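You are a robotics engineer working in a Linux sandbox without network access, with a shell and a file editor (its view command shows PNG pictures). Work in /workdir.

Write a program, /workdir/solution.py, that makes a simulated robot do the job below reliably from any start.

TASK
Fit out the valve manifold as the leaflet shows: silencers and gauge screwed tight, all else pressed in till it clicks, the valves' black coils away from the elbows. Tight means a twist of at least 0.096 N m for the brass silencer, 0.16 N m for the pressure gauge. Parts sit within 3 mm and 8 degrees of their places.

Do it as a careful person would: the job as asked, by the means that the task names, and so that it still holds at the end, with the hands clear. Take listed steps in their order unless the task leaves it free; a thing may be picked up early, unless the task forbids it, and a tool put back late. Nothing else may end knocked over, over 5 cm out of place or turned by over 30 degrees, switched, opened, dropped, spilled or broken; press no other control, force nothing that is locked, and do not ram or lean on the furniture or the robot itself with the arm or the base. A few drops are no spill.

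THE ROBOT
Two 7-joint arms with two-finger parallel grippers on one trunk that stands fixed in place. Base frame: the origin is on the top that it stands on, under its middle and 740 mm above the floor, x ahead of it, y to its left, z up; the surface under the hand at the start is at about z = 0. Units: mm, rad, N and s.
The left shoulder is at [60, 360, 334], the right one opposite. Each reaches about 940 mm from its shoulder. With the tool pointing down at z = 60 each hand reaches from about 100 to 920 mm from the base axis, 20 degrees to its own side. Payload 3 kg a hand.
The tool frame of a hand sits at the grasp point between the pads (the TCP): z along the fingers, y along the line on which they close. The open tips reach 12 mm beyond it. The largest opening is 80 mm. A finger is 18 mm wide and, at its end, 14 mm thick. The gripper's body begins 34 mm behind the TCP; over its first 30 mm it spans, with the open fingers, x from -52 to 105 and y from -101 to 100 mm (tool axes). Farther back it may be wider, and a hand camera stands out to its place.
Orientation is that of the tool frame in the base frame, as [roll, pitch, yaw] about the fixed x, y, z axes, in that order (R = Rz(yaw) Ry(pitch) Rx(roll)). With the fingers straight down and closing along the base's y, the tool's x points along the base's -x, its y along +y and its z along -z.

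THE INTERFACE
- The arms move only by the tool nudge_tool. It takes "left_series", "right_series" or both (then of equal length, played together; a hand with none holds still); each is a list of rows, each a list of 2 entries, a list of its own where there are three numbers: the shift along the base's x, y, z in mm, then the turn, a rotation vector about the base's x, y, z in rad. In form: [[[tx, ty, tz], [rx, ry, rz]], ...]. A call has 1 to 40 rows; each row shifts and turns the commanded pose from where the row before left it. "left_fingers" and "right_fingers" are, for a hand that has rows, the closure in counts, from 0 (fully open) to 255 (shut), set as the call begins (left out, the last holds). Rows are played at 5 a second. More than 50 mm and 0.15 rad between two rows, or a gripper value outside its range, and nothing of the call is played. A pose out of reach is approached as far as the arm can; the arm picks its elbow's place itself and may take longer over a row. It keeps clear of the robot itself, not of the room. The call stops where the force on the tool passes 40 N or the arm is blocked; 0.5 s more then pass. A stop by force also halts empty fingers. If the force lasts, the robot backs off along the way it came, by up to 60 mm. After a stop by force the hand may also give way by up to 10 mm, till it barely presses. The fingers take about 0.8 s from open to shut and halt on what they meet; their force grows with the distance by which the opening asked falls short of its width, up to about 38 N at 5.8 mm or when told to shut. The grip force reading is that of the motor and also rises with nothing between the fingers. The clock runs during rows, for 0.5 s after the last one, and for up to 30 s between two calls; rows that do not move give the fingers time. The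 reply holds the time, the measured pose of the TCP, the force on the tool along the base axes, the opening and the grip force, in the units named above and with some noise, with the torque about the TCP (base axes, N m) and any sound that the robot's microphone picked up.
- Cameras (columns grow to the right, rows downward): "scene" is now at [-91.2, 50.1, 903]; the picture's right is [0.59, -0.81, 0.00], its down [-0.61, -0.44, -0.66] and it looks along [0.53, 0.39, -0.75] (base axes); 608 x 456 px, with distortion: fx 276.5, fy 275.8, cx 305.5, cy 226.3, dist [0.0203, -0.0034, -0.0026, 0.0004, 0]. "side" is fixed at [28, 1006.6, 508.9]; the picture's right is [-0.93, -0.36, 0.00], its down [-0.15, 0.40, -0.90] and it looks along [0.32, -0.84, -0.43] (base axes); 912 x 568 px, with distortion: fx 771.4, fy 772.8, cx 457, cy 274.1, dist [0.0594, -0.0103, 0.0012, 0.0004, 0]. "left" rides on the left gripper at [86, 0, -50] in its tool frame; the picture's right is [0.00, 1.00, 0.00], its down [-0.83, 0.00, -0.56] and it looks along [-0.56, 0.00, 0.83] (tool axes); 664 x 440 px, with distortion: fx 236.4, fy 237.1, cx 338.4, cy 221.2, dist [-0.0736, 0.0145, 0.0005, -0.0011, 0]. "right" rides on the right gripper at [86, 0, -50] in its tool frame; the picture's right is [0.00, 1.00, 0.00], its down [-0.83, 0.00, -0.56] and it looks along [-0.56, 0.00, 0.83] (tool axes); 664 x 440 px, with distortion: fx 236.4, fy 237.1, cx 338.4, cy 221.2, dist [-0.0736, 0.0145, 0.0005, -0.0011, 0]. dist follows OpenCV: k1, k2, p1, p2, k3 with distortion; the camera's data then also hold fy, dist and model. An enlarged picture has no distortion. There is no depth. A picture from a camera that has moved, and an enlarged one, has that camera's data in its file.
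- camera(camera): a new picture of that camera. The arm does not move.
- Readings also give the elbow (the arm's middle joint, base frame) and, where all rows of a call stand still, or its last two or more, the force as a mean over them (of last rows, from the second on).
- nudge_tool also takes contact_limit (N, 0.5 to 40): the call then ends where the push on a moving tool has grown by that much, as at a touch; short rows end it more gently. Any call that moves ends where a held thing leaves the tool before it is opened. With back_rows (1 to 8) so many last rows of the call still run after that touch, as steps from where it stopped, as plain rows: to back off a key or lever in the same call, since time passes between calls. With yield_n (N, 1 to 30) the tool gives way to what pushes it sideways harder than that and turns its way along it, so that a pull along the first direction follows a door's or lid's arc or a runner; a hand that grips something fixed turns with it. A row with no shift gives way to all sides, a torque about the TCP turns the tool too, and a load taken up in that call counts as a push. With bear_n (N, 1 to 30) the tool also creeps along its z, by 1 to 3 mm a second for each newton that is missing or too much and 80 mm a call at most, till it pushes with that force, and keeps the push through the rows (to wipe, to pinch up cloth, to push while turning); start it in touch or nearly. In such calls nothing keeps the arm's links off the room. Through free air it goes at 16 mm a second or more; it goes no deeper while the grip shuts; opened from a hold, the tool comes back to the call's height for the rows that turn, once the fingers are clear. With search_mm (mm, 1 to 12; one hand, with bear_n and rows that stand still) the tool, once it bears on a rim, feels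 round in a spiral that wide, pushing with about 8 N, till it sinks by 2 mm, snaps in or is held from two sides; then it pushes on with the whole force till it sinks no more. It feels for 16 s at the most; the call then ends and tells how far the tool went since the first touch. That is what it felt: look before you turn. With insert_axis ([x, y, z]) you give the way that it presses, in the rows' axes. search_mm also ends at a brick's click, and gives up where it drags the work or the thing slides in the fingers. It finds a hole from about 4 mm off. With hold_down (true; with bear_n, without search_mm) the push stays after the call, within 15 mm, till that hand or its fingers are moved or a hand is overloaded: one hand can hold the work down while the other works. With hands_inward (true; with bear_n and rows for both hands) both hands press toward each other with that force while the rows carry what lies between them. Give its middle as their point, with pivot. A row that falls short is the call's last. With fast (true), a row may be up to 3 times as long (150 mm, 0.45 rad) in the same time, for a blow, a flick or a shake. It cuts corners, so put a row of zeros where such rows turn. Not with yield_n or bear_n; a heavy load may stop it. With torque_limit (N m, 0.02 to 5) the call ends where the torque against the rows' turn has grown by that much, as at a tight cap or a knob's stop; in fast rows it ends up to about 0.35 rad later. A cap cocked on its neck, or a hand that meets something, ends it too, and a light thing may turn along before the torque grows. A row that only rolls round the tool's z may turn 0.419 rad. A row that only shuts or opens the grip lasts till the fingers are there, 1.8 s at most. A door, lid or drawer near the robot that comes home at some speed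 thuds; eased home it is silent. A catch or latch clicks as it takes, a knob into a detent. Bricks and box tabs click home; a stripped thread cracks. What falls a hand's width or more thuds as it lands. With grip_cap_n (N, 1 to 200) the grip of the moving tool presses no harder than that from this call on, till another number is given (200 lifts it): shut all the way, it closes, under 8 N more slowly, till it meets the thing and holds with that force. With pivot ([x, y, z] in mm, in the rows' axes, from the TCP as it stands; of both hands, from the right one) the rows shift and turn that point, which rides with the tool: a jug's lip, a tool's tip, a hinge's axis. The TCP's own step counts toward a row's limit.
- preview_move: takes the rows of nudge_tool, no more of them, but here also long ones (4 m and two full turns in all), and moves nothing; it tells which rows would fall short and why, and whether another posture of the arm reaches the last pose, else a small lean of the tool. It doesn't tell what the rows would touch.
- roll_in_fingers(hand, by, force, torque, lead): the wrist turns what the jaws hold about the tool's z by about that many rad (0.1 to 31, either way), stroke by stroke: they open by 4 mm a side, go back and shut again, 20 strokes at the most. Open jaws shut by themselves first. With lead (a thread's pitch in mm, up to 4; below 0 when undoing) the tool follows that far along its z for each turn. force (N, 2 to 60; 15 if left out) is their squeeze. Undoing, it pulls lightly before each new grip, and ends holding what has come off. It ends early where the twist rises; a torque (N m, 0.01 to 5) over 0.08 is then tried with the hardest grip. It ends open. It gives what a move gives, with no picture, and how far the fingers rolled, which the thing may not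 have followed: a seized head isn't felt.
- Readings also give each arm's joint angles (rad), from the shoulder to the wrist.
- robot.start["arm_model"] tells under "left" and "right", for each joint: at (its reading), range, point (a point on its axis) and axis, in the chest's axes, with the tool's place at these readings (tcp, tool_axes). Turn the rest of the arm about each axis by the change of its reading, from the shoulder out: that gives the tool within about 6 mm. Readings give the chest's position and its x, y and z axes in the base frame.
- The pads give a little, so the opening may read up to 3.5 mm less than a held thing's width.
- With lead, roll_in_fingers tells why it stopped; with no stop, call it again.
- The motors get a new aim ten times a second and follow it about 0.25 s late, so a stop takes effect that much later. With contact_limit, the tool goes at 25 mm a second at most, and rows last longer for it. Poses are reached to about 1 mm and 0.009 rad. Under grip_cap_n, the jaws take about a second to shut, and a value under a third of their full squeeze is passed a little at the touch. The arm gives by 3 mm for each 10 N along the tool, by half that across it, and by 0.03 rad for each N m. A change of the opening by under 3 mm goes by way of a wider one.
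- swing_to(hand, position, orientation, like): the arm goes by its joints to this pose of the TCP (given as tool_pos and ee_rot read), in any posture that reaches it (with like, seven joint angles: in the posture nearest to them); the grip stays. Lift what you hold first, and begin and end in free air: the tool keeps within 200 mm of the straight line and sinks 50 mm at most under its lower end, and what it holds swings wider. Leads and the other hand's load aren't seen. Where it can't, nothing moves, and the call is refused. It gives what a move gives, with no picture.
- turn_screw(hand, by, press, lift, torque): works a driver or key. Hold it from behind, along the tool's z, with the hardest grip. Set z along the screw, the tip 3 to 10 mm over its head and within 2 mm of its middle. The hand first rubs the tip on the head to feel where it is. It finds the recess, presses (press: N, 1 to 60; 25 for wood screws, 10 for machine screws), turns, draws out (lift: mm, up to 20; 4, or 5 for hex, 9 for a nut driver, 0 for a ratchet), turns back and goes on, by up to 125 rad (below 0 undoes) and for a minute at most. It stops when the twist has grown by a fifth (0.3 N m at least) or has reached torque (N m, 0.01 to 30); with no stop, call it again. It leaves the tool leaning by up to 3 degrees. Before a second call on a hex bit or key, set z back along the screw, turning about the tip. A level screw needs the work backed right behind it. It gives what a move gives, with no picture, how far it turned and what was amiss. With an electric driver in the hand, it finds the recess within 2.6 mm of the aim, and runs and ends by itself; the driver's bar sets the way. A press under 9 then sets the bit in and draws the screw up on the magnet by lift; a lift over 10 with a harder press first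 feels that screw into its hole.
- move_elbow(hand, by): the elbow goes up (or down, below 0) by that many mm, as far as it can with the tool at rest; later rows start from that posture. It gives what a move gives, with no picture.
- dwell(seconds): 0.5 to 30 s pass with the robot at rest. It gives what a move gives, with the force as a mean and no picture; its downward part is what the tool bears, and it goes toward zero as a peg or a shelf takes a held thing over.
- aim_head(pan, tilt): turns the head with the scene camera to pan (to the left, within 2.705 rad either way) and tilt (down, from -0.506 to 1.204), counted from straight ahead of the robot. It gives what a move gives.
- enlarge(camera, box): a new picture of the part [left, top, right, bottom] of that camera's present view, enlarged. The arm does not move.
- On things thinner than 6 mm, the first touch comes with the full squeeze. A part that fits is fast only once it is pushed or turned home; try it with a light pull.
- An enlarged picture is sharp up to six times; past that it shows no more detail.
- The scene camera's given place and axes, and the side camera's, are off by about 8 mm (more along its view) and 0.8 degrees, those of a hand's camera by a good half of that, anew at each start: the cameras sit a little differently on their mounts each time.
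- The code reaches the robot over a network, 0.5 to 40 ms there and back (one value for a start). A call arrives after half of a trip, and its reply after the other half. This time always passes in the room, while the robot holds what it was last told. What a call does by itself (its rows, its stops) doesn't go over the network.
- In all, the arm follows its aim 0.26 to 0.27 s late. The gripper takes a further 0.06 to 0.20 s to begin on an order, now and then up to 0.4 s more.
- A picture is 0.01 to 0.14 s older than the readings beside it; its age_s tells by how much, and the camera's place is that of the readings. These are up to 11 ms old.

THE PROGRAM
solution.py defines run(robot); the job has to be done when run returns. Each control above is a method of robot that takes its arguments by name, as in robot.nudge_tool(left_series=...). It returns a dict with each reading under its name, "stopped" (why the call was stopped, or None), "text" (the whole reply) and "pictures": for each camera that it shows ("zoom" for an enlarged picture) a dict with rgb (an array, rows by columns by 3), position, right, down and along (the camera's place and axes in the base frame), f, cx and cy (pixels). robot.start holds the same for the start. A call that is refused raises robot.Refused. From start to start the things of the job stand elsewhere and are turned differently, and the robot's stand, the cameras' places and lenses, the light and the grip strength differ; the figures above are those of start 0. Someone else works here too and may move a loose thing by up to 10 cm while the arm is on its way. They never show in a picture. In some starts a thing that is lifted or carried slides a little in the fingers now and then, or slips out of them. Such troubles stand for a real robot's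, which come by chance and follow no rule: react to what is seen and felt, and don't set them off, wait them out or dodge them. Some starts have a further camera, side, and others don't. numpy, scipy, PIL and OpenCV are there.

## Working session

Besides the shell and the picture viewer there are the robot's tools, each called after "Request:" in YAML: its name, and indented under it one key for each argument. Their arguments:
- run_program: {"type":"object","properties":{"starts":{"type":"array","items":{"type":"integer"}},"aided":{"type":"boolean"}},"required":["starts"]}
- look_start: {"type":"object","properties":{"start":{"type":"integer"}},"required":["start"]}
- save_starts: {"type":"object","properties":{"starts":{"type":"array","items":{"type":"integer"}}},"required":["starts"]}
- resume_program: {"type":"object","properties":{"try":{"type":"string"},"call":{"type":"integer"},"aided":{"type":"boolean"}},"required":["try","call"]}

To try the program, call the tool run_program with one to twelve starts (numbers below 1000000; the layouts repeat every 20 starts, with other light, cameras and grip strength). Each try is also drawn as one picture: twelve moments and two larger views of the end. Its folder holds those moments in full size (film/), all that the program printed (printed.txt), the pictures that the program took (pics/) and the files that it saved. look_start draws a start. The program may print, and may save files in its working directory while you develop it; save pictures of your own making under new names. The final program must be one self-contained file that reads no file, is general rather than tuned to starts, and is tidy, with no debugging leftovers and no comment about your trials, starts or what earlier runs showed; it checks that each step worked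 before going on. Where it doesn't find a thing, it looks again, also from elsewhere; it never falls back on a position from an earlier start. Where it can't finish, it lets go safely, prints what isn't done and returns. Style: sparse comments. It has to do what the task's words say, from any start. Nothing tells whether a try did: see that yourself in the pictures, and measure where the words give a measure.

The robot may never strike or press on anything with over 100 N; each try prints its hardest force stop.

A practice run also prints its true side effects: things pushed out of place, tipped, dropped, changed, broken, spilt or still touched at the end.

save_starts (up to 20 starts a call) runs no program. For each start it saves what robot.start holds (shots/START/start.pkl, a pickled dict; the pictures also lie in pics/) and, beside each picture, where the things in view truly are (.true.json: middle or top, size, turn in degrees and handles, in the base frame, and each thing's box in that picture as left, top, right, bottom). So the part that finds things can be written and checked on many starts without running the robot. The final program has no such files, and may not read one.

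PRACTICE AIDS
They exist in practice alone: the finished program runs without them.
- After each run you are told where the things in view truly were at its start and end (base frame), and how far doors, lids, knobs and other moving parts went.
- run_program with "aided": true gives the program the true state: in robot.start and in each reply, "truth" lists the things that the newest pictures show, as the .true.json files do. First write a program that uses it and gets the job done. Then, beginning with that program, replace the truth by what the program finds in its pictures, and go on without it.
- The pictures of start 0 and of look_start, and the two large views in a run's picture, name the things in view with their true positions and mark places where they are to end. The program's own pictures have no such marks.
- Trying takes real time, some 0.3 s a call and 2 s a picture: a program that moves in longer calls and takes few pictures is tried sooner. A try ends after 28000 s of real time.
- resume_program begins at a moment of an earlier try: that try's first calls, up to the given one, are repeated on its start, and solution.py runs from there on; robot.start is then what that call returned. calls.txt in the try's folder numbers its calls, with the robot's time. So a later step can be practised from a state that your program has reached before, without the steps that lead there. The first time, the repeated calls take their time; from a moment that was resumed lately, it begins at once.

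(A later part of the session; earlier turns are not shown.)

```bash
cd /workdir; ls; wc -l src/*.py
```

```text
D.pkl
b.sh
cal0.py
cal1.py
cal10.py
cal11.py
cal12.py
cal2.py
cal3.py
cal4.py
cal5.py
cal6.py
cal7.py
cal8.py
cal9.py
clut20.pkl
clut21.pkl
clut22.pkl
clut25.pkl
clut28.pkl
clut29.pkl
clut32.pkl
clut33.pkl
clut34.pkl
clut37.pkl
col0.py
col1.py
cols.pkl
dbg1.py
dbg2.py
dbg3.py
debug.txt
det0.py
det1.py
det2.py
det3.py
det4.py
devlib.py
dg
dump.py
ed.py
fixt.py
fixt2.py
found0.pkl
found12.pkl
found13.pkl
found14.pkl
found2.pkl
found20.pkl
found21.pkl
found22.pkl
found25.pkl
found28.pkl
found29.pkl
found32.pkl
found33.pkl
found34.pkl
found37.pkl
found5.pkl
found8.pkl
found9.pkl
kin.py
kin0.py
lib0.py
load.py
m006.pkl
m1.py
m10.py
m11.py
m2.py
m2h.py
m3.py
m4.py
m5.py
m6.py
m7.py
m8.py
m9.py
m_probe.py
m_twist.py
mem.py
mock.py
mon.sh
mont.py
near20.pkl
near21.pkl
near22.pkl
near25.pkl
near28.pkl
near29.pkl
near32.pkl
near33.pkl
near34.pkl
near37.pkl
o1.txt
o2.txt
off.py
p0.py
p1.py
p2.py
pics
plan0.py
prep.pkl
prep.py
prof.py
raw.py
robust.py
runs
shape.py
shape2.py
shots
solution.py
src
start0
story.py
t1.py
t2.py
t3.py
t4.py
t5.py
t6.py
t7.py
t8.py
t9.py
tru.py
two.sh
v
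x1.py
x2.py
x3.py
x4.py
y1.py
y2.py
y3.py
y4.py
y5.py
y6.py
y7.py
y8.py
y9.py
   142 src/a_geo.py
   139 src/b_arm.py
   360 src/c_rig.py
   133 src/d0_things.py
    67 src/da_kinds.py
    64 src/db_world.py
    90 src/e_cal.py
   311 src/f_find.py
   202 src/g_world.py
   404 src/h_plan.py
   457 src/i_job.py
  2369 total
```

```bash
cd /workdir; cat src/h_plan.py
```

```text
# ---------------------------------------------------------------- ways to take a part, pass it on and put it in

# A grip is the tool's pose in the part's frame, with the width between the pads.
Grip = collections.namedtuple("Grip", "pose width")
# A path leads from free air to the work.
Visit = collections.namedtuple("Visit", "cost hand grip opening path", defaults=(None,) * 4)
NO_WAY = Visit(np.inf)


def first(option):
    return option[0]


def cheapest(options):
    return min(options, key=first)


def coaxial(grip):
    return tilt_of(grip.pose) < 4 and np.hypot(*grip.pose[:2, 3]) < 1.8


def tilt_of(poses):
    return np.degrees(np.arccos(np.clip(-poses[..., 2, 2], -1, 1)))


def yaw_of(poses):
    """The way along which the fingers close."""
    return np.degrees(np.arctan2(poses[..., 1, 1], poses[..., 0, 1]))


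def drawn_back(T, by):
    return T @ pose(np.multiply.outer(by, -Z))


def off_the_bench(tools, width):
    """How far the hands at these poses must draw back for their tips to clear the bench."""
    lowest = tools[..., 2, 3] - np.abs(tools[..., 2, :3]) @ [9, width / 2 + 19, 12]
    return np.maximum(1.6 - lowest, 0) / np.abs(tools[..., 2, 2])


def grips(kind, T, steepest):
    """The grips that take a part at T from above, each with a cost."""
    up = T[2, :3]
    level = np.degrees(np.arctan2(*(up if abs(up[2]) < 0.99 else T[0, :3])[1::-1]))
    found = []
    for axis, low, high, extra in kind.holds:
        middle, size = np.add(low, high) / 2, np.subtract(high, low)
        if axis is None:
            yaws = [level + a for a in range(0, 360, 15)] + [0, 180] * (kind.repeat == 360)
            frames, width = [turn(Z, yaw) for yaw in yaws], size[0]
            contacts = middle + np.outer(np.arange(0.5, size[2]) - size[2] / 2, Z)
        else:
            frames = [np.array([np.roll(axis, 1), way, np.cross(np.roll(axis, 1), way)]).T for way in (axis, -axis)]
            width = size @ axis
            contacts = middle + np.array(list(itertools.product(*(
                np.arange(1, s, 2) - s / 2 if across else [0] for s, across in zip(size, axis == 0)))))
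        for R in (frame @ turn(Y, angle) for frame in frames for angle in range(0, 360, 15)):
            if -up @ R[:, 2] < np.cos(np.radians(steepest)) or abs(up @ R[:, 1]) > 0.55:
                continue
            x, _, z = ((contacts - middle) @ R).T
            steps = np.arange(-5, 6) * (2.5 if axis is None else 6)
            tcp = np.array(list(itertools.product(steps[np.abs(steps) < np.abs(x).max() + 6], [0], z.min() - 12
                                                  + np.array([4.3, 5.5, 7, 9, 11, 14, 17, 20, 24]))))
            tcp[:, 2] -= off_the_bench(T @ pose(middle + tcp @ R.T, R), width)
            tcp = np.unique(tcp.round(2), axis=0)
            dx, dz = x - tcp[:, :1], z - tcp[:, 2:]
            pads = (np.abs(dx) < 9) & (dz > -6) & (dz < 12)
            count = np.maximum(pads.sum(1), 1)
            span = count if axis is None else 2 * np.sqrt(count)
            off = np.abs((dx * pads).sum(1)) / count, np.abs(((dz - 3) * pads).sum(1)) / count
            points = (kind.surface - middle) @ R
            wide = points[np.abs(points[:, 1]) > width / 2 + 0.3] - tcp[:, None]
            free = ~((np.abs(wide[..., 0]) < 10.5) & (wide[..., 2] < 13.5)).any(1) & (points[:, 2].min() - tcp[:, 2] > -30)
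            places = middle + tcp @ R.T
            askew = kind.repeat == 360 and np.abs(R[:, 1]).max() < 0.999
            costs = (extra + 0.4 * askew + 2.5 * np.maximum(1 - span / 15, 0) + 0.12 * off[0] + 0.08 * off[1]
                     + 0.04 * np.abs((places - kind.middle) @ R[:, 0]) * (axis is not None))
            for k in np.flatnonzero(free & (span > (5.5 if axis is None else 9)) & (off[0] < 5.8) & (off[1] < 5.5)):
                found.append((costs[k], Grip(pose(places[k], R), width)))
    return found


def rough_grips(kind, T):
    """Grips from any side, for tight places; the part may turn as the fingers close on it."""
    found = []
    for yaw, pitch in itertools.product(range(0, 360, 5), range(-50, 51, 5)):
        R = T[:3, :3].T @ pointing_down(yaw) @ turn(Y, pitch)
        points = (kind.surface - kind.middle) @ R
        for along in kind.radius / 4.5 * np.arange(-2, 3):
            strip = points[np.abs(points[:, 0] - along) < 10.5] - along * X
            tcp = np.array([[along, 0, strip[:, 2].min(initial=0) + depth] for depth in (-3, 3)])
            for z in set((tcp[:, 2] - off_the_bench(T @ pose(kind.middle + tcp @ R.T, R), 0)).round(2)):
                between = strip[strip[:, 2] < z + 13.5]
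                if len(between) < 30 or points[:, 2].min() < z - 30:
                    continue
                low, high = between[:, 1].min(), between[:, 1].max()
                touched = np.array([between[np.abs(between[:, 1] - y) < 1].mean(0)[::2] for y in (low, high)])
                if 7 < high - low < 66 and touched[:, 1].max() < z + 9.5:
                    cost = (np.linalg.norm(touched[0] - touched[1]) + np.abs(touched[:, 0]).max() + abs(along) / 3) / 4
                    place = kind.middle + R @ [along, (low + high) / 2, z]
                    found.append((cost, Grip(pose(place, R), 2 * np.ceil((high - low) / 2))))
    return found


def top_side(kind, grip):
    """The direction in a part that is best put on top, given how it is held."""
    back = -grip.pose[:3, 2]
    if abs(back[2]) > 0.66:
        return Z * np.sign(back[2])
    if kind.repeat < 360:
        return unit(back * [1, 1, 0])
    return Y * np.sign(back[1]) if abs(back[1]) > 0.66 else back


@functools.lru_cache(maxsize=None)
def hand_points(opening):
    return (box_skin(fingers(opening), 3).astype(np.float32),
            np.vstack([box_skin(PALM[[0, 1, 3, 4]], 8), box_skin(PALM[[2, 5, 6, 7]], 16)]).astype(np.float32))


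def hands_gap(A, width, B, opening, spacing):
    """The least distance between a hand at A and one that comes straight up to any of the poses B."""
    stations = drawn_back((inverse(A) @ B)[..., None, :, :], np.array([0, 12, 35])).astype(np.float32)
    points = hand_skin(round(opening), spacing) if spacing else box_skin(fingers(opening)[::4], 9)
    return box_distance(apply(stations, points), np.vstack([PALM, fingers(width)]) if spacing else fingers(width)).min(-1)


def pass_gap(held, taken, spacing):
    """The least distance between the hands while one takes over and the other draws back."""
    return np.min([hands_gap(a.pose, a.width, b.pose, b.width + wider, spacing)
                   for a, b, wider in ((held, taken, 9), (held, taken, 0), (taken, held, 9))], 0)


class Planner:
    """Plans for one part among all the rest; some parts may be supposed to be gone, and some steps to be done."""

    def __init__(self, world, part, hole=None, gone=(), done=()):
        self.world, self.rig, self.part, self.kind, self.hole = world, world.rig, part, part.kind, hole
        self.heights = world.base.plus(world.things([part, *gone]) + [(kind, world.seat(k)) for kind, k in done])
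        # A plan keeps some room in reserve, since the part never sits in the fingers quite as planned.
        self.reserve = int(part.pose is not None)
        self.margin = 0.5 + 2.5 * self.reserve
        self.maps = {by: self.heights.widened(by if by > 2 else 1 + self.reserve) for by in (2, 3, 5, 9)}
        self.efforts, self.prospects = {}, {}

    def tightness(self, poses, opening):
        """A cost for how near a hand at each of the poses is to things; infinite where it would touch."""
        tips, palm = hand_points(round(opening * 2) / 2)
        poses, costs = poses.astype(np.float32), np.zeros(len(poses))
        for points, grades in ((tips[::7], [(2, 1.3, np.inf)]), (palm, [(5, 2, np.inf), (9, 5, 1.5)]),
                               (tips, [(2, 1.3, np.inf), (3, 1.3, 1.5), (5, 1.3, 1)])):
            for rows in batches(np.flatnonzero(np.isfinite(costs)), 100):
                placed = apply(poses[rows], points)
                for by, above, cost in grades:
                    costs[rows] += np.where(self.maps[by].headroom(placed) < above, cost, 0)
        return costs

    def openings(self, poses, widths, margins):
        """For each pose the least cost, and the opening that has it."""
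        costs = np.full((len(margins), len(poses)), np.inf)
        for (k, (margin, cost)), width in itertools.product(enumerate(margins), set(widths)):
            which = (widths == width) & (costs.min(0) > cost)
            costs[k, which] = cost + self.tightness(poses[which], width + margin)
        return costs.min(0), widths + np.array(margins)[costs.argmin(0), 0]

    def visit(self, cost, hand, grip, opening, T, loaded):
        """How a hand gets to T, coming down in the plane of its pads."""
        load = apply(inverse(grip.pose), self.kind.skin[:None if loaded else 0])
        outward = (T[:3, 3] - self.rig.arms[hand].shoulder) * [1, 1, 0]
        cost += 4 * sum(failed.hand == hand and np.less(gap(failed.path[2], T), (12, 20)).all()
                        for failed in self.world.mishaps)
        # Close to its own base an arm can hold the tool upright only low down, so it comes in from farther out.
        for rise, out in [(35, 0)] + [(self.kind.stem + 8, 35)] * int(np.linalg.norm(outward) < 230):
            above = shifted(T, rise * unit(Z - T[2, 1] * T[:3, 1] * (not loaded)))
            top = shifted(above, out * unit(outward))
            path = [shifted(top, max(self.rig.too_low(top, opening, load), 12) * Z), above, T]
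            key = hand, loaded, out, (T[:3, :3] * 12).round().astype(int).tobytes(), (T[:3, 3] // 25).tobytes()
            if key not in self.efforts:
                self.efforts[key] = self.rig.reach(hand, path, margin=self.margin)[0]
            slope = np.linspace(*path[:2], 8)
            if np.isfinite(self.efforts[key]) and (not out or self.maps[3].headroom(
                    apply(slope, np.vstack([load, *hand_points(round(opening))]))).min() > 2):
                return Visit(cost + 0.6 * self.efforts[key] + out / 25, hand, grip, opening, path)
        return NO_WAY

    def better(self, best, visit):
        """The cheaper visit; as its effort may be that of a similar one, a new one's reach is made sure of."""
        sound = visit.cost < best.cost and self.rig.reach(visit.hand, visit.path, margin=self.margin)[1] is not None
        return visit if sound else best

    # ---- taking

    def picks(self, rough):
        """Grips with room for the fingers, each with its cost and opening, the cheapest first."""
        options = rough_grips(self.kind, self.part.pose) if rough else grips(self.kind, self.part.pose, 47)
        costs, found = zip(*options or [(np.inf, Grip(np.eye(4), 0))])
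        poses = self.part.pose @ np.array([grip.pose for grip in found])
        tight, openings = self.openings(poses, np.array([grip.width for grip in found]), ((13, 0), (8, 0.5), (5, 1.8)))
        costs = costs + tight + 0.03 * tilt_of(poses) + 4 * np.abs(poses[:, 2, 1])
        chosen, counts = [], collections.Counter()
        for k in np.argsort(costs)[:np.isfinite(costs).sum()]:
            T, standing = poses[k], self.part.pose[2, 2] > 0.9
            sideways = found[k].width, round(found[k].pose[:3, 3] @ found[k].pose[:3, 0])
            key = (T[:3, :3].round(1) + 0).tobytes(), rough or (T[2, 3] // 3.5 if standing else sideways)
            if abs(T[2, 1]) > 0.05:
                stations = shifted(T, np.outer([8, 18, 35], unit(Z - T[2, 1] * T[:3, 1])))
                if np.isinf(self.tightness(stations, openings[k])).any():
                    continue
            counts[key] += 1
            if counts[key] <= (1 if standing and not rough else 2):
                chosen.append((costs[k], found[k], openings[k]))
        return chosen

    def plan(self, onward, rough=False):
        """The best way to take the part, so as to go onward with it to its hole or else to put it down."""
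        best, least = NO_WAY, 4 if onward else self.detour + 2 * rough
        for cost, grip, opening in self.picks(rough)[:600]:
            if cost + least + 0.5 > best.cost:
                break
            for hand in HANDS:
                visit = self.visit(cost, hand, grip, opening, self.part.pose @ grip.pose, False)
                if visit.cost + 0.5 * least < best.cost:
                    rest = self.onward(hand, grip) if onward else least
                    least = min(least, rest)
                    best = self.better(best, visit._replace(cost=visit.cost + rest))
        return best

    # ---- putting in

    def screwing(self):
        """The grip for screwing the part in, at every yaw."""
        body = self.kind.corners[0]
        return [Grip(pose((body[:, 2].max() - 7) * Z, pointing_down(yaw)), 2 * body[:, 0].max())
                for yaw in range(0, 360, 15)]

    def room_at_hole(self):
        """Whether the part has room in its hole, and the fingers all round one that is screwed in."""
        seat, turns = self.world.seat(self.hole), self.screwing()
        if self.heights.under(apply(seat, self.kind.surface)).max() > PLATE_HEIGHT + 2:
            return False
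        tips = apply(seat @ np.array([grip.pose for grip in turns]), hand_points(1.42 * turns[0].width + 4)[0])
        return not self.kind.torque or self.maps[2].headroom(tips).min() > 1.3

    def seats(self, found):
        """For each of the grips, the tool poses that are as good at the hole, their costs and openings to let go."""
        poses = np.array([grip.pose for grip in found])[:, None]
        if self.kind.repeat < 360:
            poses = pose(R=[[turn(Z, a - yaw) for a in range(0, 360, 30)] for yaw in yaw_of(poses[:, 0])]) @ poses
        widths = np.repeat([grip.width for grip in found], poses.shape[1])
        seat = shifted(self.world.seat(self.hole), (0.8 - 2 * self.reserve) * Z)
        costs, openings = self.openings(seat @ poses.reshape(-1, 4, 4), widths, ((9, 0), (4.5, 0.5)))
        more = [[0.04 * tilt_of(grip.pose) + 4 * (self.kind.torque > 0 and not coaxial(grip))] for grip in found]
        return poses, costs.reshape(len(found), -1) + more, openings.reshape(len(found), -1)

    def seating(self, hand, grip):
        """How a hand puts the part into its hole."""
        best = NO_WAY
        for held, cost, opening in sorted(zip(*(a[0] for a in self.seats([grip]))), key=lambda seat: seat[1]):
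            if cost + 0.3 < best.cost and tilt_of(held) < 33:
                T = self.world.seat(self.hole) @ held
                best = self.better(best, self.visit(cost, hand, Grip(held, grip.width), opening, T, True))
        return best

    def takings(self):
        """The grips with which there is room to put the part in: their costs with and without the seat's."""
        costs, found = zip(*[(cost, grip) for cost, grip in grips(self.kind, self.world.seat(self.hole), 32)
                             if self.kind.repeat == 360 or grip.pose[1, 1] > 0.999])
        ranks, chosen, counts = costs + self.seats(found)[1].min(1), [], collections.Counter()
        for k in np.argsort(ranks)[:np.isfinite(ranks).sum()]:
            key = (found[k].pose[:3, :3].round(1) + 0).tobytes()
            counts[key] += 1
            if counts[key] <= 20:
                chosen.append((ranks[k], costs[k], found[k]))
        return chosen

    def passing(self, hand, held):
        """The grip with which the other hand takes the part over, and the cost of that and of putting it in."""
        options = self.takings
        if self.kind.repeat < 360:
            options = [(rank, cost, Grip(pose(R=turn(Z, yaw_of(held.pose) + a)) @ grip.pose, grip.width))
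                       for rank, cost, grip in options[:25] for a in range(0, 360, 30)]
        options = [option for option in options if option[2].pose[:3, 2] @ held.pose[:3, 2] < 0.4]
        gaps, least = np.zeros(len(options)), 1.6 + 1.3 * self.reserve
        for width in {grip.width for _, _, grip in options}:
            which = [k for k, option in enumerate(options) if option[2].width == width]
            gaps[which] = pass_gap(held, Grip(np.array([options[k][2].pose for k in which]), width), 0)
        ranked = sorted(((rank + 0.4 * max(5 - free, 0), cost + 0.4 * max(5 - free, 0), grip)
                         for (rank, cost, grip), free in zip(options, gaps) if free > least), key=first)
        best = NO_WAY
        for rank, cost, grip in itertools.islice((o for o in ranked if self.reaches(OTHER[hand], o[2])), 30):
            if rank + 4 < best.cost and pass_gap(held, grip, 20) > least and pass_gap(held, grip, 4) > least:
                best = cheapest([best, Visit(3 + cost + self.seating(OTHER[hand], grip).cost, OTHER[hand], grip)])
        return best

    def reaches(self, hand, grip):
        """Whether a hand may get to the hole with a grip; a round part can still be turned to suit it."""
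        T = self.world.seat(self.hole) @ grip.pose
        return self.kind.repeat < 360 or self.visit(0, hand, grip, grip.width + 9, T, True).hand is not None

    def meeting(self, giver, held, taken):
        """Where the hands meet: the giver's visit and the taker's."""
        taker = OTHER[giver]
        left, right = (grip.pose for grip in ((held, taken) if giver == "left" else (taken, held)))
        across = unit(right[:3, 2] - left[:3, 2])
        up = -left[:3, 2] - right[:3, 2] + 0.05 * left[:3, 0]
        ahead = unit(np.cross(across, up))
        square = np.array([ahead, across, np.cross(ahead, across)])
        options = []
        for x, y, z, yaw, pitch in itertools.product((330, 400), (-60, 60), (150, 220), (0, 35, -35), range(0, 360, 30)):
            R = turn(Z, yaw) @ turn(Y, pitch) @ square
            T = pose([x, y, z] - R @ self.kind.middle, R)
            tilts = tilt_of(T @ np.array([held.pose, taken.pose]))
            if tilts.max() < 100:
                options.append((z / 80 + abs(yaw) / 70 + tilts.sum() / 90 + RNG.random() * 0.5, T))
        best, load = (NO_WAY, NO_WAY), apply(inverse(held.pose), self.kind.skin)
        for cost, T in sorted(options, key=first):
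            give, take = drawn_back(T @ held.pose, np.array([0, 35, 70])), drawn_back(T @ taken.pose, np.array([70, 35, 0]))
            if cost + 1.5 > best[0].cost:
                break
            if self.rig.too_low(give[0], held.width, load) > -5 or self.rig.too_low(take[-1], taken.width + 9) > -5:
                continue
            effort, q = self.rig.reach(giver, give, margin=3)
            if cost + effort < best[0].cost:
                more = self.rig.reach(taker, take, q, 3, hands_meet=True)[0]
                if cost + effort + more < best[0].cost:
                    best = (Visit(cost + effort + more, giver, held, held.width + 9, give),
                            Visit(more, taker, taken, taken.width + 9, take))
        return best

    def fastening(self):
        """How a hand gets at the part in its hole: round it to screw it in, or shut on its top to press it."""
        if self.kind.torque:
            options = [(grip, grip.width + 10) for grip in self.screwing()]
        else:
            options = [(Grip(pose(self.kind.button + 12 * Z, pointing_down(yaw) @ turn(Y, lean)), 0), 0)
                       for yaw in (0, 180) for lean in (0, 15, -15)]
        upright = pose(self.part.pose[:3, 3], self.world.plate[:3, :3])
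        visits = [self.visit(self.tightness(upright @ grip.pose[None], opening)[0] + 2 * self.part.tries[hand]
                             + 0.3 * tilt_of(grip.pose), hand, grip, opening, upright @ grip.pose, False)
                  for grip, opening in options for hand in HANDS]
        return functools.reduce(self.better, sorted(visits, key=first), NO_WAY)

    # ---- putting down

    def putting(self, hand, grip, up):
        """How a hand puts the part down, with its direction up on top, on a bare spot that both hands reach."""
        stance = Rotation.align_vectors([Z], [up])[0].as_matrix()
        tips = apply(pose(R=stance) @ grip.pose, hand_points(round(grip.width + 10))[0])
        z = max(-(self.kind.hull @ up).min(), 1.6 - tips[:, 2].min())
        best, turns = NO_WAY, np.array([turn(Z, yaw) @ stance for yaw in range(0, 360, 30)])
        # A part that has to be put down again and again is turned differently each time.
        variety = np.random.default_rng(self.part.moves).random(len(turns)) * min(2 * self.part.moves, 4)
        for cost, spot in self.spots:
            if cost + 0.5 > best.cost:
                break
            poses = pose(spot + z * Z - turns @ self.kind.middle * [1, 1, 0], turns) @ grip.pose
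            for T, tight in zip(poses, self.tightness(poses, grip.width + 10) + variety):
                if cost + tight < best.cost:
                    best = self.better(best, self.visit(cost + tight, hand, grip, grip.width + 10, T, True))
        return best

    def spots(self):
        free = ndimage.distance_transform_edt((self.heights.grid < 1) & (self.world.bare.grid > 0))[::10, ::10]
        places = np.dstack([*np.indices(free.shape) * 10 + Heights.CORNER[:, None, None], np.zeros(free.shape)])
        costs = np.where(free > self.kind.radius + 3, np.maximum(65 - free, 0) / 10, np.inf)
        for arm in self.rig.arms.values():
            costs += np.maximum(np.abs(np.linalg.norm((places - arm.shoulder)[..., :2], axis=2) - 510) - 200, 0) / 30
        costs += np.maximum(110 - np.linalg.norm(places - self.world.site - 100 * Y * np.clip(
            (places[..., 1:2] - self.world.site[1]) / 100, -1, 1), axis=2), 0) / 15
        costs += np.maximum(260 - places[..., 0], 0) / 50
        found = []
        while len(found) < 5 and np.isfinite(costs.min()):
            spot = places.reshape(-1, 3)[costs.argmin()]
            found.append((costs.min(), spot))
            costs[np.linalg.norm(places - spot, axis=2) < 45] = np.inf
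        return found

    # ---- all together

    @property
    def detour(self):
        """The cost of putting the part down and taking it anew."""
        return 11 + 6 * self.part.moves

    def onward(self, hand, grip):
        """The cost of getting the part into its hole from a grip, by the best of the three ways."""
        T = pose(R=turn(Z, -yaw_of(grip.pose) * (self.kind.repeat < 360))) @ grip.pose
        key = hand, grip.width, (T.round(1) + 0).tobytes()
        if key not in self.prospects:
            cost = self.seating(hand, grip).cost
            self.prospects[key] = min(cost, self.passing(hand, grip).cost if cost > 6 else cost, self.detour)
        return self.prospects[key]

    def fetching(self):
        """The best way to take the part, for its hole or, without one, to put it aside; and whether it is rough."""
        if self.hole is not None and not (self.room_at_hole() and self.takings):
            return NO_WAY, False
        exact = self.plan(onward=self.hole is not None)
        rough = self.plan(onward=False, rough=True) if exact.cost > self.detour + 5 else NO_WAY
        return (rough, True) if rough.cost < exact.cost else (exact, False)
```

```bash
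cd /workdir; cat src/i_job.py
```

```text
# ---------------------------------------------------------------- the job

def unspun(kind, T, like):
    """The pose T of a round part, turned about its axis to match another."""
    if kind.repeat == 360:
        return T
    return T @ pose(R=turn(Z, np.degrees(angle_about(T[:3, 2], T[:3, 0], like[:3, 0]))))


class Job:
    """One part at a time is held: by this hand, with this grip."""

    def __init__(self, robot):
        self.rig = Rig(robot)
        self.world = World(self.rig)
        self.part = self.hand = self.grip = self.lay_up = self.lost = self.visit = None
        self.looks, self.setbacks = [], 0

    def work(self):
        for attempt in range(3):
            with contextlib.suppress(Trouble):
                self.world.begin()
                break
        else:
            raise Hopeless("the manifold could not be measured")
        for _ in range(3):
            for kind, hole in STEPS:
                self.fit(kind, hole)
            if self.review():
                return

    def fit(self, kind, hole):
        """One step of the leaflet, from whatever state it is in."""
        for _ in range(30):
            standing = self.world.occupant(hole)
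            if standing and standing.fast:
                return
            try:
                self.visit = None
                if self.part:
                    self.carry_on(hole)
                elif self.lost is not None:
                    point, self.lost = self.lost, None
                    self.world.look_round(point)
                elif standing:
                    self.fasten(standing)
                else:
                    self.fetch(kind, hole)
            except (Trouble, ValueError) as trouble:
                print(f"{kind.name}: {trouble}")
                SAY("TROUBLE", trouble, "" if isinstance(trouble, Trouble) else __import__("traceback").format_exc())  # DEV
                save()  # DEV
                self.recover()
        raise Hopeless(f"the {kind.name} could not be fitted")

    def recover(self):
        """A part that is gone will be looked for; one that gives trouble twice will be put down."""
        if self.visit:
            self.world.mishaps.append(self.visit)
        if not self.part:
            return
        self.rig.set_fingers(self.hand, 0)
        self.looks, self.setbacks = [], self.setbacks + 1
        if self.rig.opening(self.hand) < 3:
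            self.lost = self.rig.tool(self.hand)[:3, 3] * [1, 1, 0]
            self.world.parts.remove(self.part)
            self.release(30)
        elif self.setbacks > 1 and self.lay_up is None:
            self.lay_up = top_side(self.part.kind, self.grip)

    def approach(self, visit, empty):
        """Brings a hand to the beginning of its path, with the other one out of the way."""
        self.visit = visit
        self.rig.park(OTHER[visit.hand])
        if empty:
            self.rig.set_fingers(visit.hand, visit.opening)
        self.rig.arrive(visit.hand, visit.path)

    # ---- holding

    def held_pose(self):
        return self.rig.tool(self.hand) @ inverse(self.grip.pose)

    def hold(self, part, hand, grip):
        self.part, self.hand, self.grip, self.looks, part.pose = part, hand, grip, [], None
        self.rig.loads = {hand: apply(inverse(grip.pose), part.kind.skin), OTHER[hand]: np.zeros((0, 3))}

    def release(self, opening):
        self.rig.loads[self.hand] = np.zeros((0, 3))
        self.part, self.lay_up, self.setbacks = None, None, 0
        self.rig.set_fingers(self.hand, opening)

    def held_sight(self, hand):
        return self.world.sight(self.rig.picture(hand, self.part.kind.centre(self.held_pose()), 120), backdrop=False)

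    def glance(self, sight):
        """How the held part looks to its own hand's camera: a pose in the tool's frame and its mark."""
        tool = self.rig.tool(self.hand)
        T, merit = mark(self.part.kind, self.held_pose(), [sight], reaches=(3, 2, 1.2, 0.7, 0.5),
                        stiffness=(0.7, 1.5, 0.7, 1, 1, 0.7), axes=tool[:3, :3])
        return inverse(tool) @ unspun(self.part.kind, T, self.held_pose()), merit

    def verify(self):
        """Whether the part still sits in the fingers as it was measured; if not, it is measured anew."""
        self.feel()
        TAG[0] = "glance"  # DEV
        if self.looks:
            T, merit = self.glance(self.held_sight(self.hand))
            SAY(" glance", merit, self.looks[-1][1], local(self.looks[-1][0], T, np.eye(3)))  # DEV
            if any(np.less(gap(T, U), (1.2, 3)).all() and merit > good - 0.3 for U, good in self.looks):
                return True
            self.looks.append((T, merit))
        self.show()
        self.measure()
        return False

    def feel(self):
        if self.rig.opening(self.hand) < 3:
            raise Trouble("the part has slipped out of the fingers")

    def show(self):
        """Brings the other hand's camera to the held part, and if need be the part to the middle."""
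        rig, hand = self.rig, self.hand
        ways = np.array([direction(azimuth, tilt) for azimuth in range(0, 360, 20) for tilt in (50, 68)])
        for in_place in (True, False):
            if not in_place:
                R = rig.tool(hand)[:3, :3]
                middle = np.array([pose([x, 0, 170], turn(Z, yaw) @ R) for x in (340, 400) for yaw in range(0, 360, 30)])
                rig.travel(hand, rig.choose(hand, middle)[1])
            local, centre = ways @ rig.tool(hand)[:3, :3], self.part.kind.centre(self.held_pose())
            costs = 4 * np.abs(np.abs(local[:, 1]) - 0.65) + 8 * np.maximum(-local[:, 2] - 0.45, 0)
            with contextlib.suppress(Trouble):
                return rig.face(OTHER[hand], centre, np.vstack([centre + ways[costs < 2] * far for far in (280, 350)]),
                                np.r_[costs[costs < 2], costs[costs < 2] + 1])
        raise Trouble("the other hand cannot look at the part")

    def measure(self):
        """Finds from both hands' cameras how the part sits in the fingers."""
        self.feel()
        kind, expected, tool = self.part.kind, self.held_pose(), self.rig.tool(self.hand)
        TAG[0] = "held"  # DEV
        sights = [self.held_sight(hand) for hand in (self.hand, OTHER[self.hand])]
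        T, merit = fit_held(kind, expected, sights, tool)
        SAY("held", describe(kind, T), merit, self.rig.opening(self.hand))  # DEV
        if merit < 0.7:
            raise Trouble("the part is not seen clearly in the fingers")
        T = unspun(kind, T, expected)
        unchanged = self.looks * bool(np.less(gap(expected, T), (0.7, 2)).all())
        self.hold(self.part, self.hand, Grip(inverse(T) @ tool, self.grip.width))
        self.looks = unchanged + [self.glance(sights[0])]

    def descend(self, visit):
        """Follows a visit's path down with empty fingers and shuts them."""
        rig, hand = self.rig, visit.hand
        rig.move(hand, visit.path[1], contact_limit=6)
        for _ in range(2):
            if gap(rig.tool(hand), visit.path[1])[0] < 38 and gap(rig.tool(hand), visit.path[2])[0] > 2:
                rig.move(hand, visit.path[2], speed=4, rest=1, contact_limit=4)
        if gap(rig.tool(hand), visit.path[2])[0] > 3:
            rig.move(hand, visit.path[0])
            raise Trouble("the fingers met something")
        rig.set_fingers(hand, 0)

    # ---- taking

    def fetch(self, kind, hole):
        """Takes the handiest part of a kind, or else a part that is in its way."""
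        world = self.world
        world.complete(kind)
        if self.forestall(hole):
            return
        visit, rough, part = min(((*Planner(world, part, hole).fetching(), part) for part in world.loose(kind)),
                                 key=lambda option: option[0].cost)
        if visit.hand:
            return self.pick(part, visit, rough)
        for part in world.loose(kind):
            places = np.array([kind.centre(part.pose), world.seat(hole)[:3, 3]])
            near = sorted((other for other in world.loose() if other is not part),
                          key=lambda other: distances(apply(other.pose, other.kind.skin), places).min())
            for count, other in enumerate(near[:4], 1):
                if Planner(world, part, hole, near[:count]).fetching()[0].hand:
                    visit, rough = Planner(world, other).fetching()
                    if visit.hand:
                        return self.pick(other, visit, rough, aside=True)
        for part in world.loose(kind):
            world.inspect(part)
        raise Trouble("there is no room for the hand")

    def forestall(self, hole):
        """Takes away a part that would be hemmed in once this hole and the next are filled; whether there was one."""
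        world = self.world
        for part in world.loose():
            earlier = list(itertools.takewhile(lambda step: step[0] is not part.kind, STEPS))
            near = np.linalg.norm(part.pose[:3, 3] - world.seat(hole)[:3, 3]) < 110
            if near and any(k == hole for _, k in earlier):
                gone = [other for kind, _ in earlier for other in world.loose(kind)]
                later = Planner(world, part, gone=gone, done=earlier)
                cost = later.fetching()[0].cost
                visit, rough = Planner(world, part).fetching() if cost > later.detour + 6 else (NO_WAY, False)
                SAY(" ahead", part.kind.name, cost, visit.cost)  # DEV
                if visit.cost + 2.5 < cost:
                    self.pick(part, visit, rough, aside=True)
                    return True
        return False

    def pick(self, part, visit, rough, aside=False):
        rig, world, hand, kind = self.rig, self.world, visit.hand, part.kind
        SAY("pick", describe(kind, part.pose), hand, visit.cost, visit.grip.width, visit.opening, tilt_of(visit.path[2]), rough, aside)  # DEV
        self.approach(visit, True)
        TAG[0] = "hover"  # DEV
        seen = world.sight(rig.picture(hand, kind.centre(part.pose), 130), [part])
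        T, merit = mark(kind, part.pose, [seen], stiffness=(1, 1, 3, 3, 3, 1))
        SAY(" hover", merit, local(part.pose, T, np.eye(3)))  # DEV
        if (merit < 0.7 or gap(T, part.pose)[0] > 2) and not part.doubted:
            return self.check(part)
        try:
            self.descend(visit)
        except Trouble:
            self.check(part)
            raise
        if rig.opening(hand) < 3:
            rig.set_fingers(hand, visit.opening)
            rig.move(hand, visit.path[0])
            self.check(part)
            raise Trouble("the fingers shut on nothing")
        up, width = part.pose[2, :3], rig.opening(hand) + 1
        self.hold(part, hand, Grip(inverse(part.pose) @ rig.tool(hand), width if rough else visit.grip.width))
        world.update()
        if rough or aside:
            self.lay_up = up if rough else top_side(kind, self.grip)
        rig.withdraw(hand, visit.path)
        rig.nudge(hand, max(rig.too_low(rig.aims[hand], width, rig.loads[hand]), 0) * Z)

    def check(self, part):
        """Has another close look at a loose part, which may have been moved."""
        before = part.pose
        if self.world.inspect(part):
            part.doubted = gap(before, unspun(part.kind, part.pose, before))[0] < 2
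        else:
            self.lost = part.kind.centre(before) * [1, 1, 0]

    # ---- the three ways on

    def carry_on(self, hole):
        if not self.looks and self.setbacks < 3:
            self.verify()
        planner = Planner(self.world, self.part, hole)
        if self.lay_up is None:
            seating = planner.seating(self.hand, self.grip)
            passing = planner.passing(self.hand, self.grip) if seating.cost > 6 else NO_WAY
            SAY("onward", seating.cost, passing.cost)  # DEV
            if seating.cost <= min(passing.cost, planner.detour):
                return self.insert(seating, hole)
            if passing.cost <= planner.detour:
                give, take = planner.meeting(self.hand, self.grip, passing.grip)
                if give.hand:
                    return self.hand_over(give, take)
            self.lay_up = top_side(self.part.kind, self.grip)
        self.put_down(planner.putting(self.hand, self.grip, self.lay_up))

    def put_down(self, visit):
        rig, part, hand = self.rig, self.part, self.hand
        if not visit.hand:
            raise Trouble("no place to put the part down")
        SAY("put", visit.cost, visit.path[2][:3, 3])  # DEV
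        self.approach(visit, False)
        if self.looks and not self.verify():
            return
        rig.move(hand, visit.path[1], contact_limit=6)
        if gap(rig.tool(hand), visit.path[1])[0] < 5:
            rig.move(hand, shifted(visit.path[2], -1.5 * Z), speed=3, rest=1, contact_limit=3)
        self.feel()
        rig.move(hand, rig.tool(hand))
        part.pose, part.moves, part.doubted = self.held_pose(), part.moves + 1, False
        self.release(max(visit.opening, rig.opening(hand) + 10))
        self.world.update()
        rig.move(hand, visit.path[1], speed=8)
        self.check(part)

    def hand_over(self, give, take):
        rig, giver, taker = self.rig, give.hand, take.hand
        SAY("pass", give.cost, take.grip.width, take.grip.pose[:3, 3], take.grip.pose[:3, 2])  # DEV
        self.approach(give, False)
        rig.set_fingers(taker, take.opening)
        try:
            rig.arrive(taker, take.path, hands_meet=True)
            self.measure()
            if pass_gap(self.grip, take.grip, 4) < 1:
                raise Trouble("the part has slid in the fingers")
            self.descend(take._replace(path=drawn_back(self.held_pose() @ take.grip.pose, np.array([70, 35, 0]))))
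            SAY(" taken", rig.opening(taker), rig.force(taker))  # DEV
            if abs(rig.opening(taker) + 1 - take.grip.width) > 4:
                rig.set_fingers(taker, take.opening)
                rig.move(taker, take.path[0])
                raise Trouble("the other hand did not get hold of the part")
            grip = Grip(inverse(self.held_pose()) @ rig.tool(taker), take.grip.width)
            rig.set_fingers(giver, give.opening)
            self.hold(self.part, taker, grip)
            rig.move(giver, drawn_back(rig.tool(giver), 70), speed=8)
            self.measure()
        finally:
            rig.park(OTHER[self.hand])

    def insert(self, visit, hole):
        rig, part, hand, kind = self.rig, self.part, self.hand, self.part.kind
        SAY("insert", hand, visit.cost, visit.opening, tilt_of(visit.path[2]), visit.grip.pose[:3, 3])  # DEV
        self.approach(visit, False)
        if not self.verify():
            return
        rig.go(hand, visit.path[1])
        seat = unspun(kind, self.world.seat(hole), self.held_pose())
        T = seat @ self.grip.pose
        rig.go(hand, shifted(T, (kind.stem + 4) * Z), speed=8, rest=2)
        rig.clicked = False
        self.set_in(T)
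        self.press(hand, [5] if kind.torque else [19, 25], T[2, 3])
        fast = coaxial(self.grip) and self.screw(hand, kind) if kind.torque else rig.clicked
        part.pose, part.hole = seat, hole
        self.release(max(visit.opening, rig.opening(hand)))
        self.confirm(part, visit, fast)

    def set_in(self, T):
        """Lowers the held part till its stem is in the hole; T is the tool's pose with the part seated."""
        rig, hand, kind = self.rig, self.hand, self.part.kind

        def sunk():
            return kind.stem - (rig.tool(hand)[2, 3] - T[2, 3])

        rig.move(hand, shifted(T, 4 * Z), speed=1.5, contact_limit=4)
        SAY(" lowered", sunk(), rig.force(hand))  # DEV
        for feeling in ({"yield_n": 1}, {"search_mm": 4}):
            if sunk() < min(kind.entry - 1, 4):
                rig.bear(hand, 8, **feeling)
                SAY(" searched", sunk(), rig.force(hand), local(T, rig.tool(hand), np.eye(3)), feeling)  # DEV
        if rig.opening(hand) < 3 or sunk() < kind.entry / 2:
            rig.nudge(hand, 35 * Z, speed=8)
            raise Trouble("the part did not go into its hole")

    def press(self, hand, forces, seated):
        """Presses down, giving way sideways, till it clicks; gives how far the tool is above its seated height."""
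        rig = self.rig
        for force in forces:
            if not rig.clicked:
                rig.bear(hand, force, yield_n=2)
                SAY(" pressed", rig.force(hand), rig.tool(hand)[2, 3] - seated, rig.clicked)  # DEV
        high = rig.tool(hand)[2, 3] - seated
        rig.ease(hand)
        SAY(" eased", rig.force(hand), rig.tool(hand)[2, 3] - seated)  # DEV
        return high

    def screw(self, hand, kind):
        """Rolls a part home; whether it came up tight."""
        start = self.rig.tool(hand)
        for _ in range(8):
            stopped = self.rig.roll(hand, by=31, force=15, torque=1.3 * kind.torque, lead=kind.lead)
            if np.linalg.norm(difference(start, self.rig.tool(hand))[:2]) > 4:
                break
            if stopped:
                return "rose to the torque" in stopped
        return False

    # ---- in the hole

    def confirm(self, part, visit, fast):
        """Lifts the hand and looks how the part stands in its hole."""
        self.rig.withdraw(visit.hand, visit.path)
        TAG[0] = "judge"  # DEV
        view = self.rig.picture(visit.hand, part.kind.centre(part.pose), 130)
        self.judge(part, fast, [view], 7 if part.refits else 5)

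    def judge(self, part, fast, views, degrees):
        """A part counts as fast only if it is also seen to sit right; if it isn't seen, it counts as loose."""
        world, kind, seat = self.world, part.kind, self.world.seat(part.hole)
        starts = [seat @ pose(up * Z, turn(Z, yaw)) for up in (0, 3, 6) for yaw in (0, 10, -10, 25, -25)]

        def faults(T):
            return np.greater([T[2, 3] - seat[2, 3], gap(seat, unspun(kind, T, seat))[1]], [1.7, degrees])

        for close in (False, True):
            for _ in range(2 * close):
                views = views + [world.close_view(part, views)]
            sights = [world.sight(view, [part]) for view in views]
            T, merit = max((mark(kind, T, sights, stiffness=(1.5, 1.5, 0.3, 5, 5, 0.1)) for T in starts),
                           key=lambda fitted: fitted[1] - 0.12 * fast * faults(fitted[0]).any())
            SAY(" judged", describe(kind, T), merit, T[2, 3] - seat[2, 3], faults(T), fast)  # DEV
            right = merit > 0.6 and not faults(T).any()
            if right:
                break
        part.pose, part.fast = seat if fast and right else T, fast and right
        if merit < 0.6 or faults(T)[1]:
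            part.hole, part.refits = None, part.refits + 1
            self.check(part)
        world.update()

    def fasten(self, part):
        """Screws tight, or presses in with the fingertips, a part that stands in its hole."""
        rig, kind = self.rig, part.kind
        visit = Planner(self.world, part, part.hole).fastening()
        if not visit.hand:
            raise Trouble("there is no room to fasten it")
        hand = visit.hand
        SAY("fasten", describe(kind, part.pose), hand, visit.cost)  # DEV
        part.tries[hand] += 1
        self.approach(visit, True)
        if kind.torque:
            self.descend(visit)
            fast = self.screw(hand, kind)
            rig.set_fingers(hand, visit.opening)
        else:
            rig.clicked = False
            rig.move(hand, shifted(visit.path[2], 2 * Z), speed=8, contact_limit=4)
            high = self.press(hand, (22, 30), (self.world.seat(part.hole) @ visit.grip.pose)[2, 3])
            fast = rig.clicked or part.tries.total() > 1 and high < 1.3
        self.confirm(part, visit, fast)

    def review(self):
        """Looks the whole manifold over once more; whether all is in place."""
        rig, world, views = self.rig, self.world, []
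        hand = world.hands_for(world.site)[0]
        rig.park(OTHER[hand])
        TAG[0] = "review"  # DEV
        for y, azimuth in itertools.product((60, -40), (150, 300)):
            point = world.plate[:3, 3] + [0, y, 15]
            eyes = np.array([point + direction(azimuth + off, 30) * 230 for off in (0, 30, -30, 60, -60)])
            with contextlib.suppress(Trouble):
                views.append(rig.look(hand, point, eyes, 230, np.arange(5) / 2))
        for part in [part for part in world.parts if part.fast]:
            with contextlib.suppress(Trouble):
                self.judge(part, True, views, 7)
        return not self.undone()

    def undone(self):
        return [kind.name for kind, hole in STEPS if not getattr(self.world.occupant(hole), "fast", False)]

    def finish(self):
        with contextlib.suppress(Trouble):
            if self.part:
                up = top_side(self.part.kind, self.grip)
                self.put_down(Planner(self.world, self.part).putting(self.hand, self.grip, up))
        for hand in HANDS:
            with contextlib.suppress(Trouble):
                self.rig.park(hand)


def run(robot):
    job = Job(robot)
    JOB.append(job)  # DEV
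    try:
        job.work()
    except Hopeless as reason:
        print(f"Giving up: {reason}.")
    finally:  # DEV
        save()  # DEV
    job.finish()
    print("Not fitted: " + ", ".join(job.undone()) if job.undone() else "The manifold is fitted out.")
```

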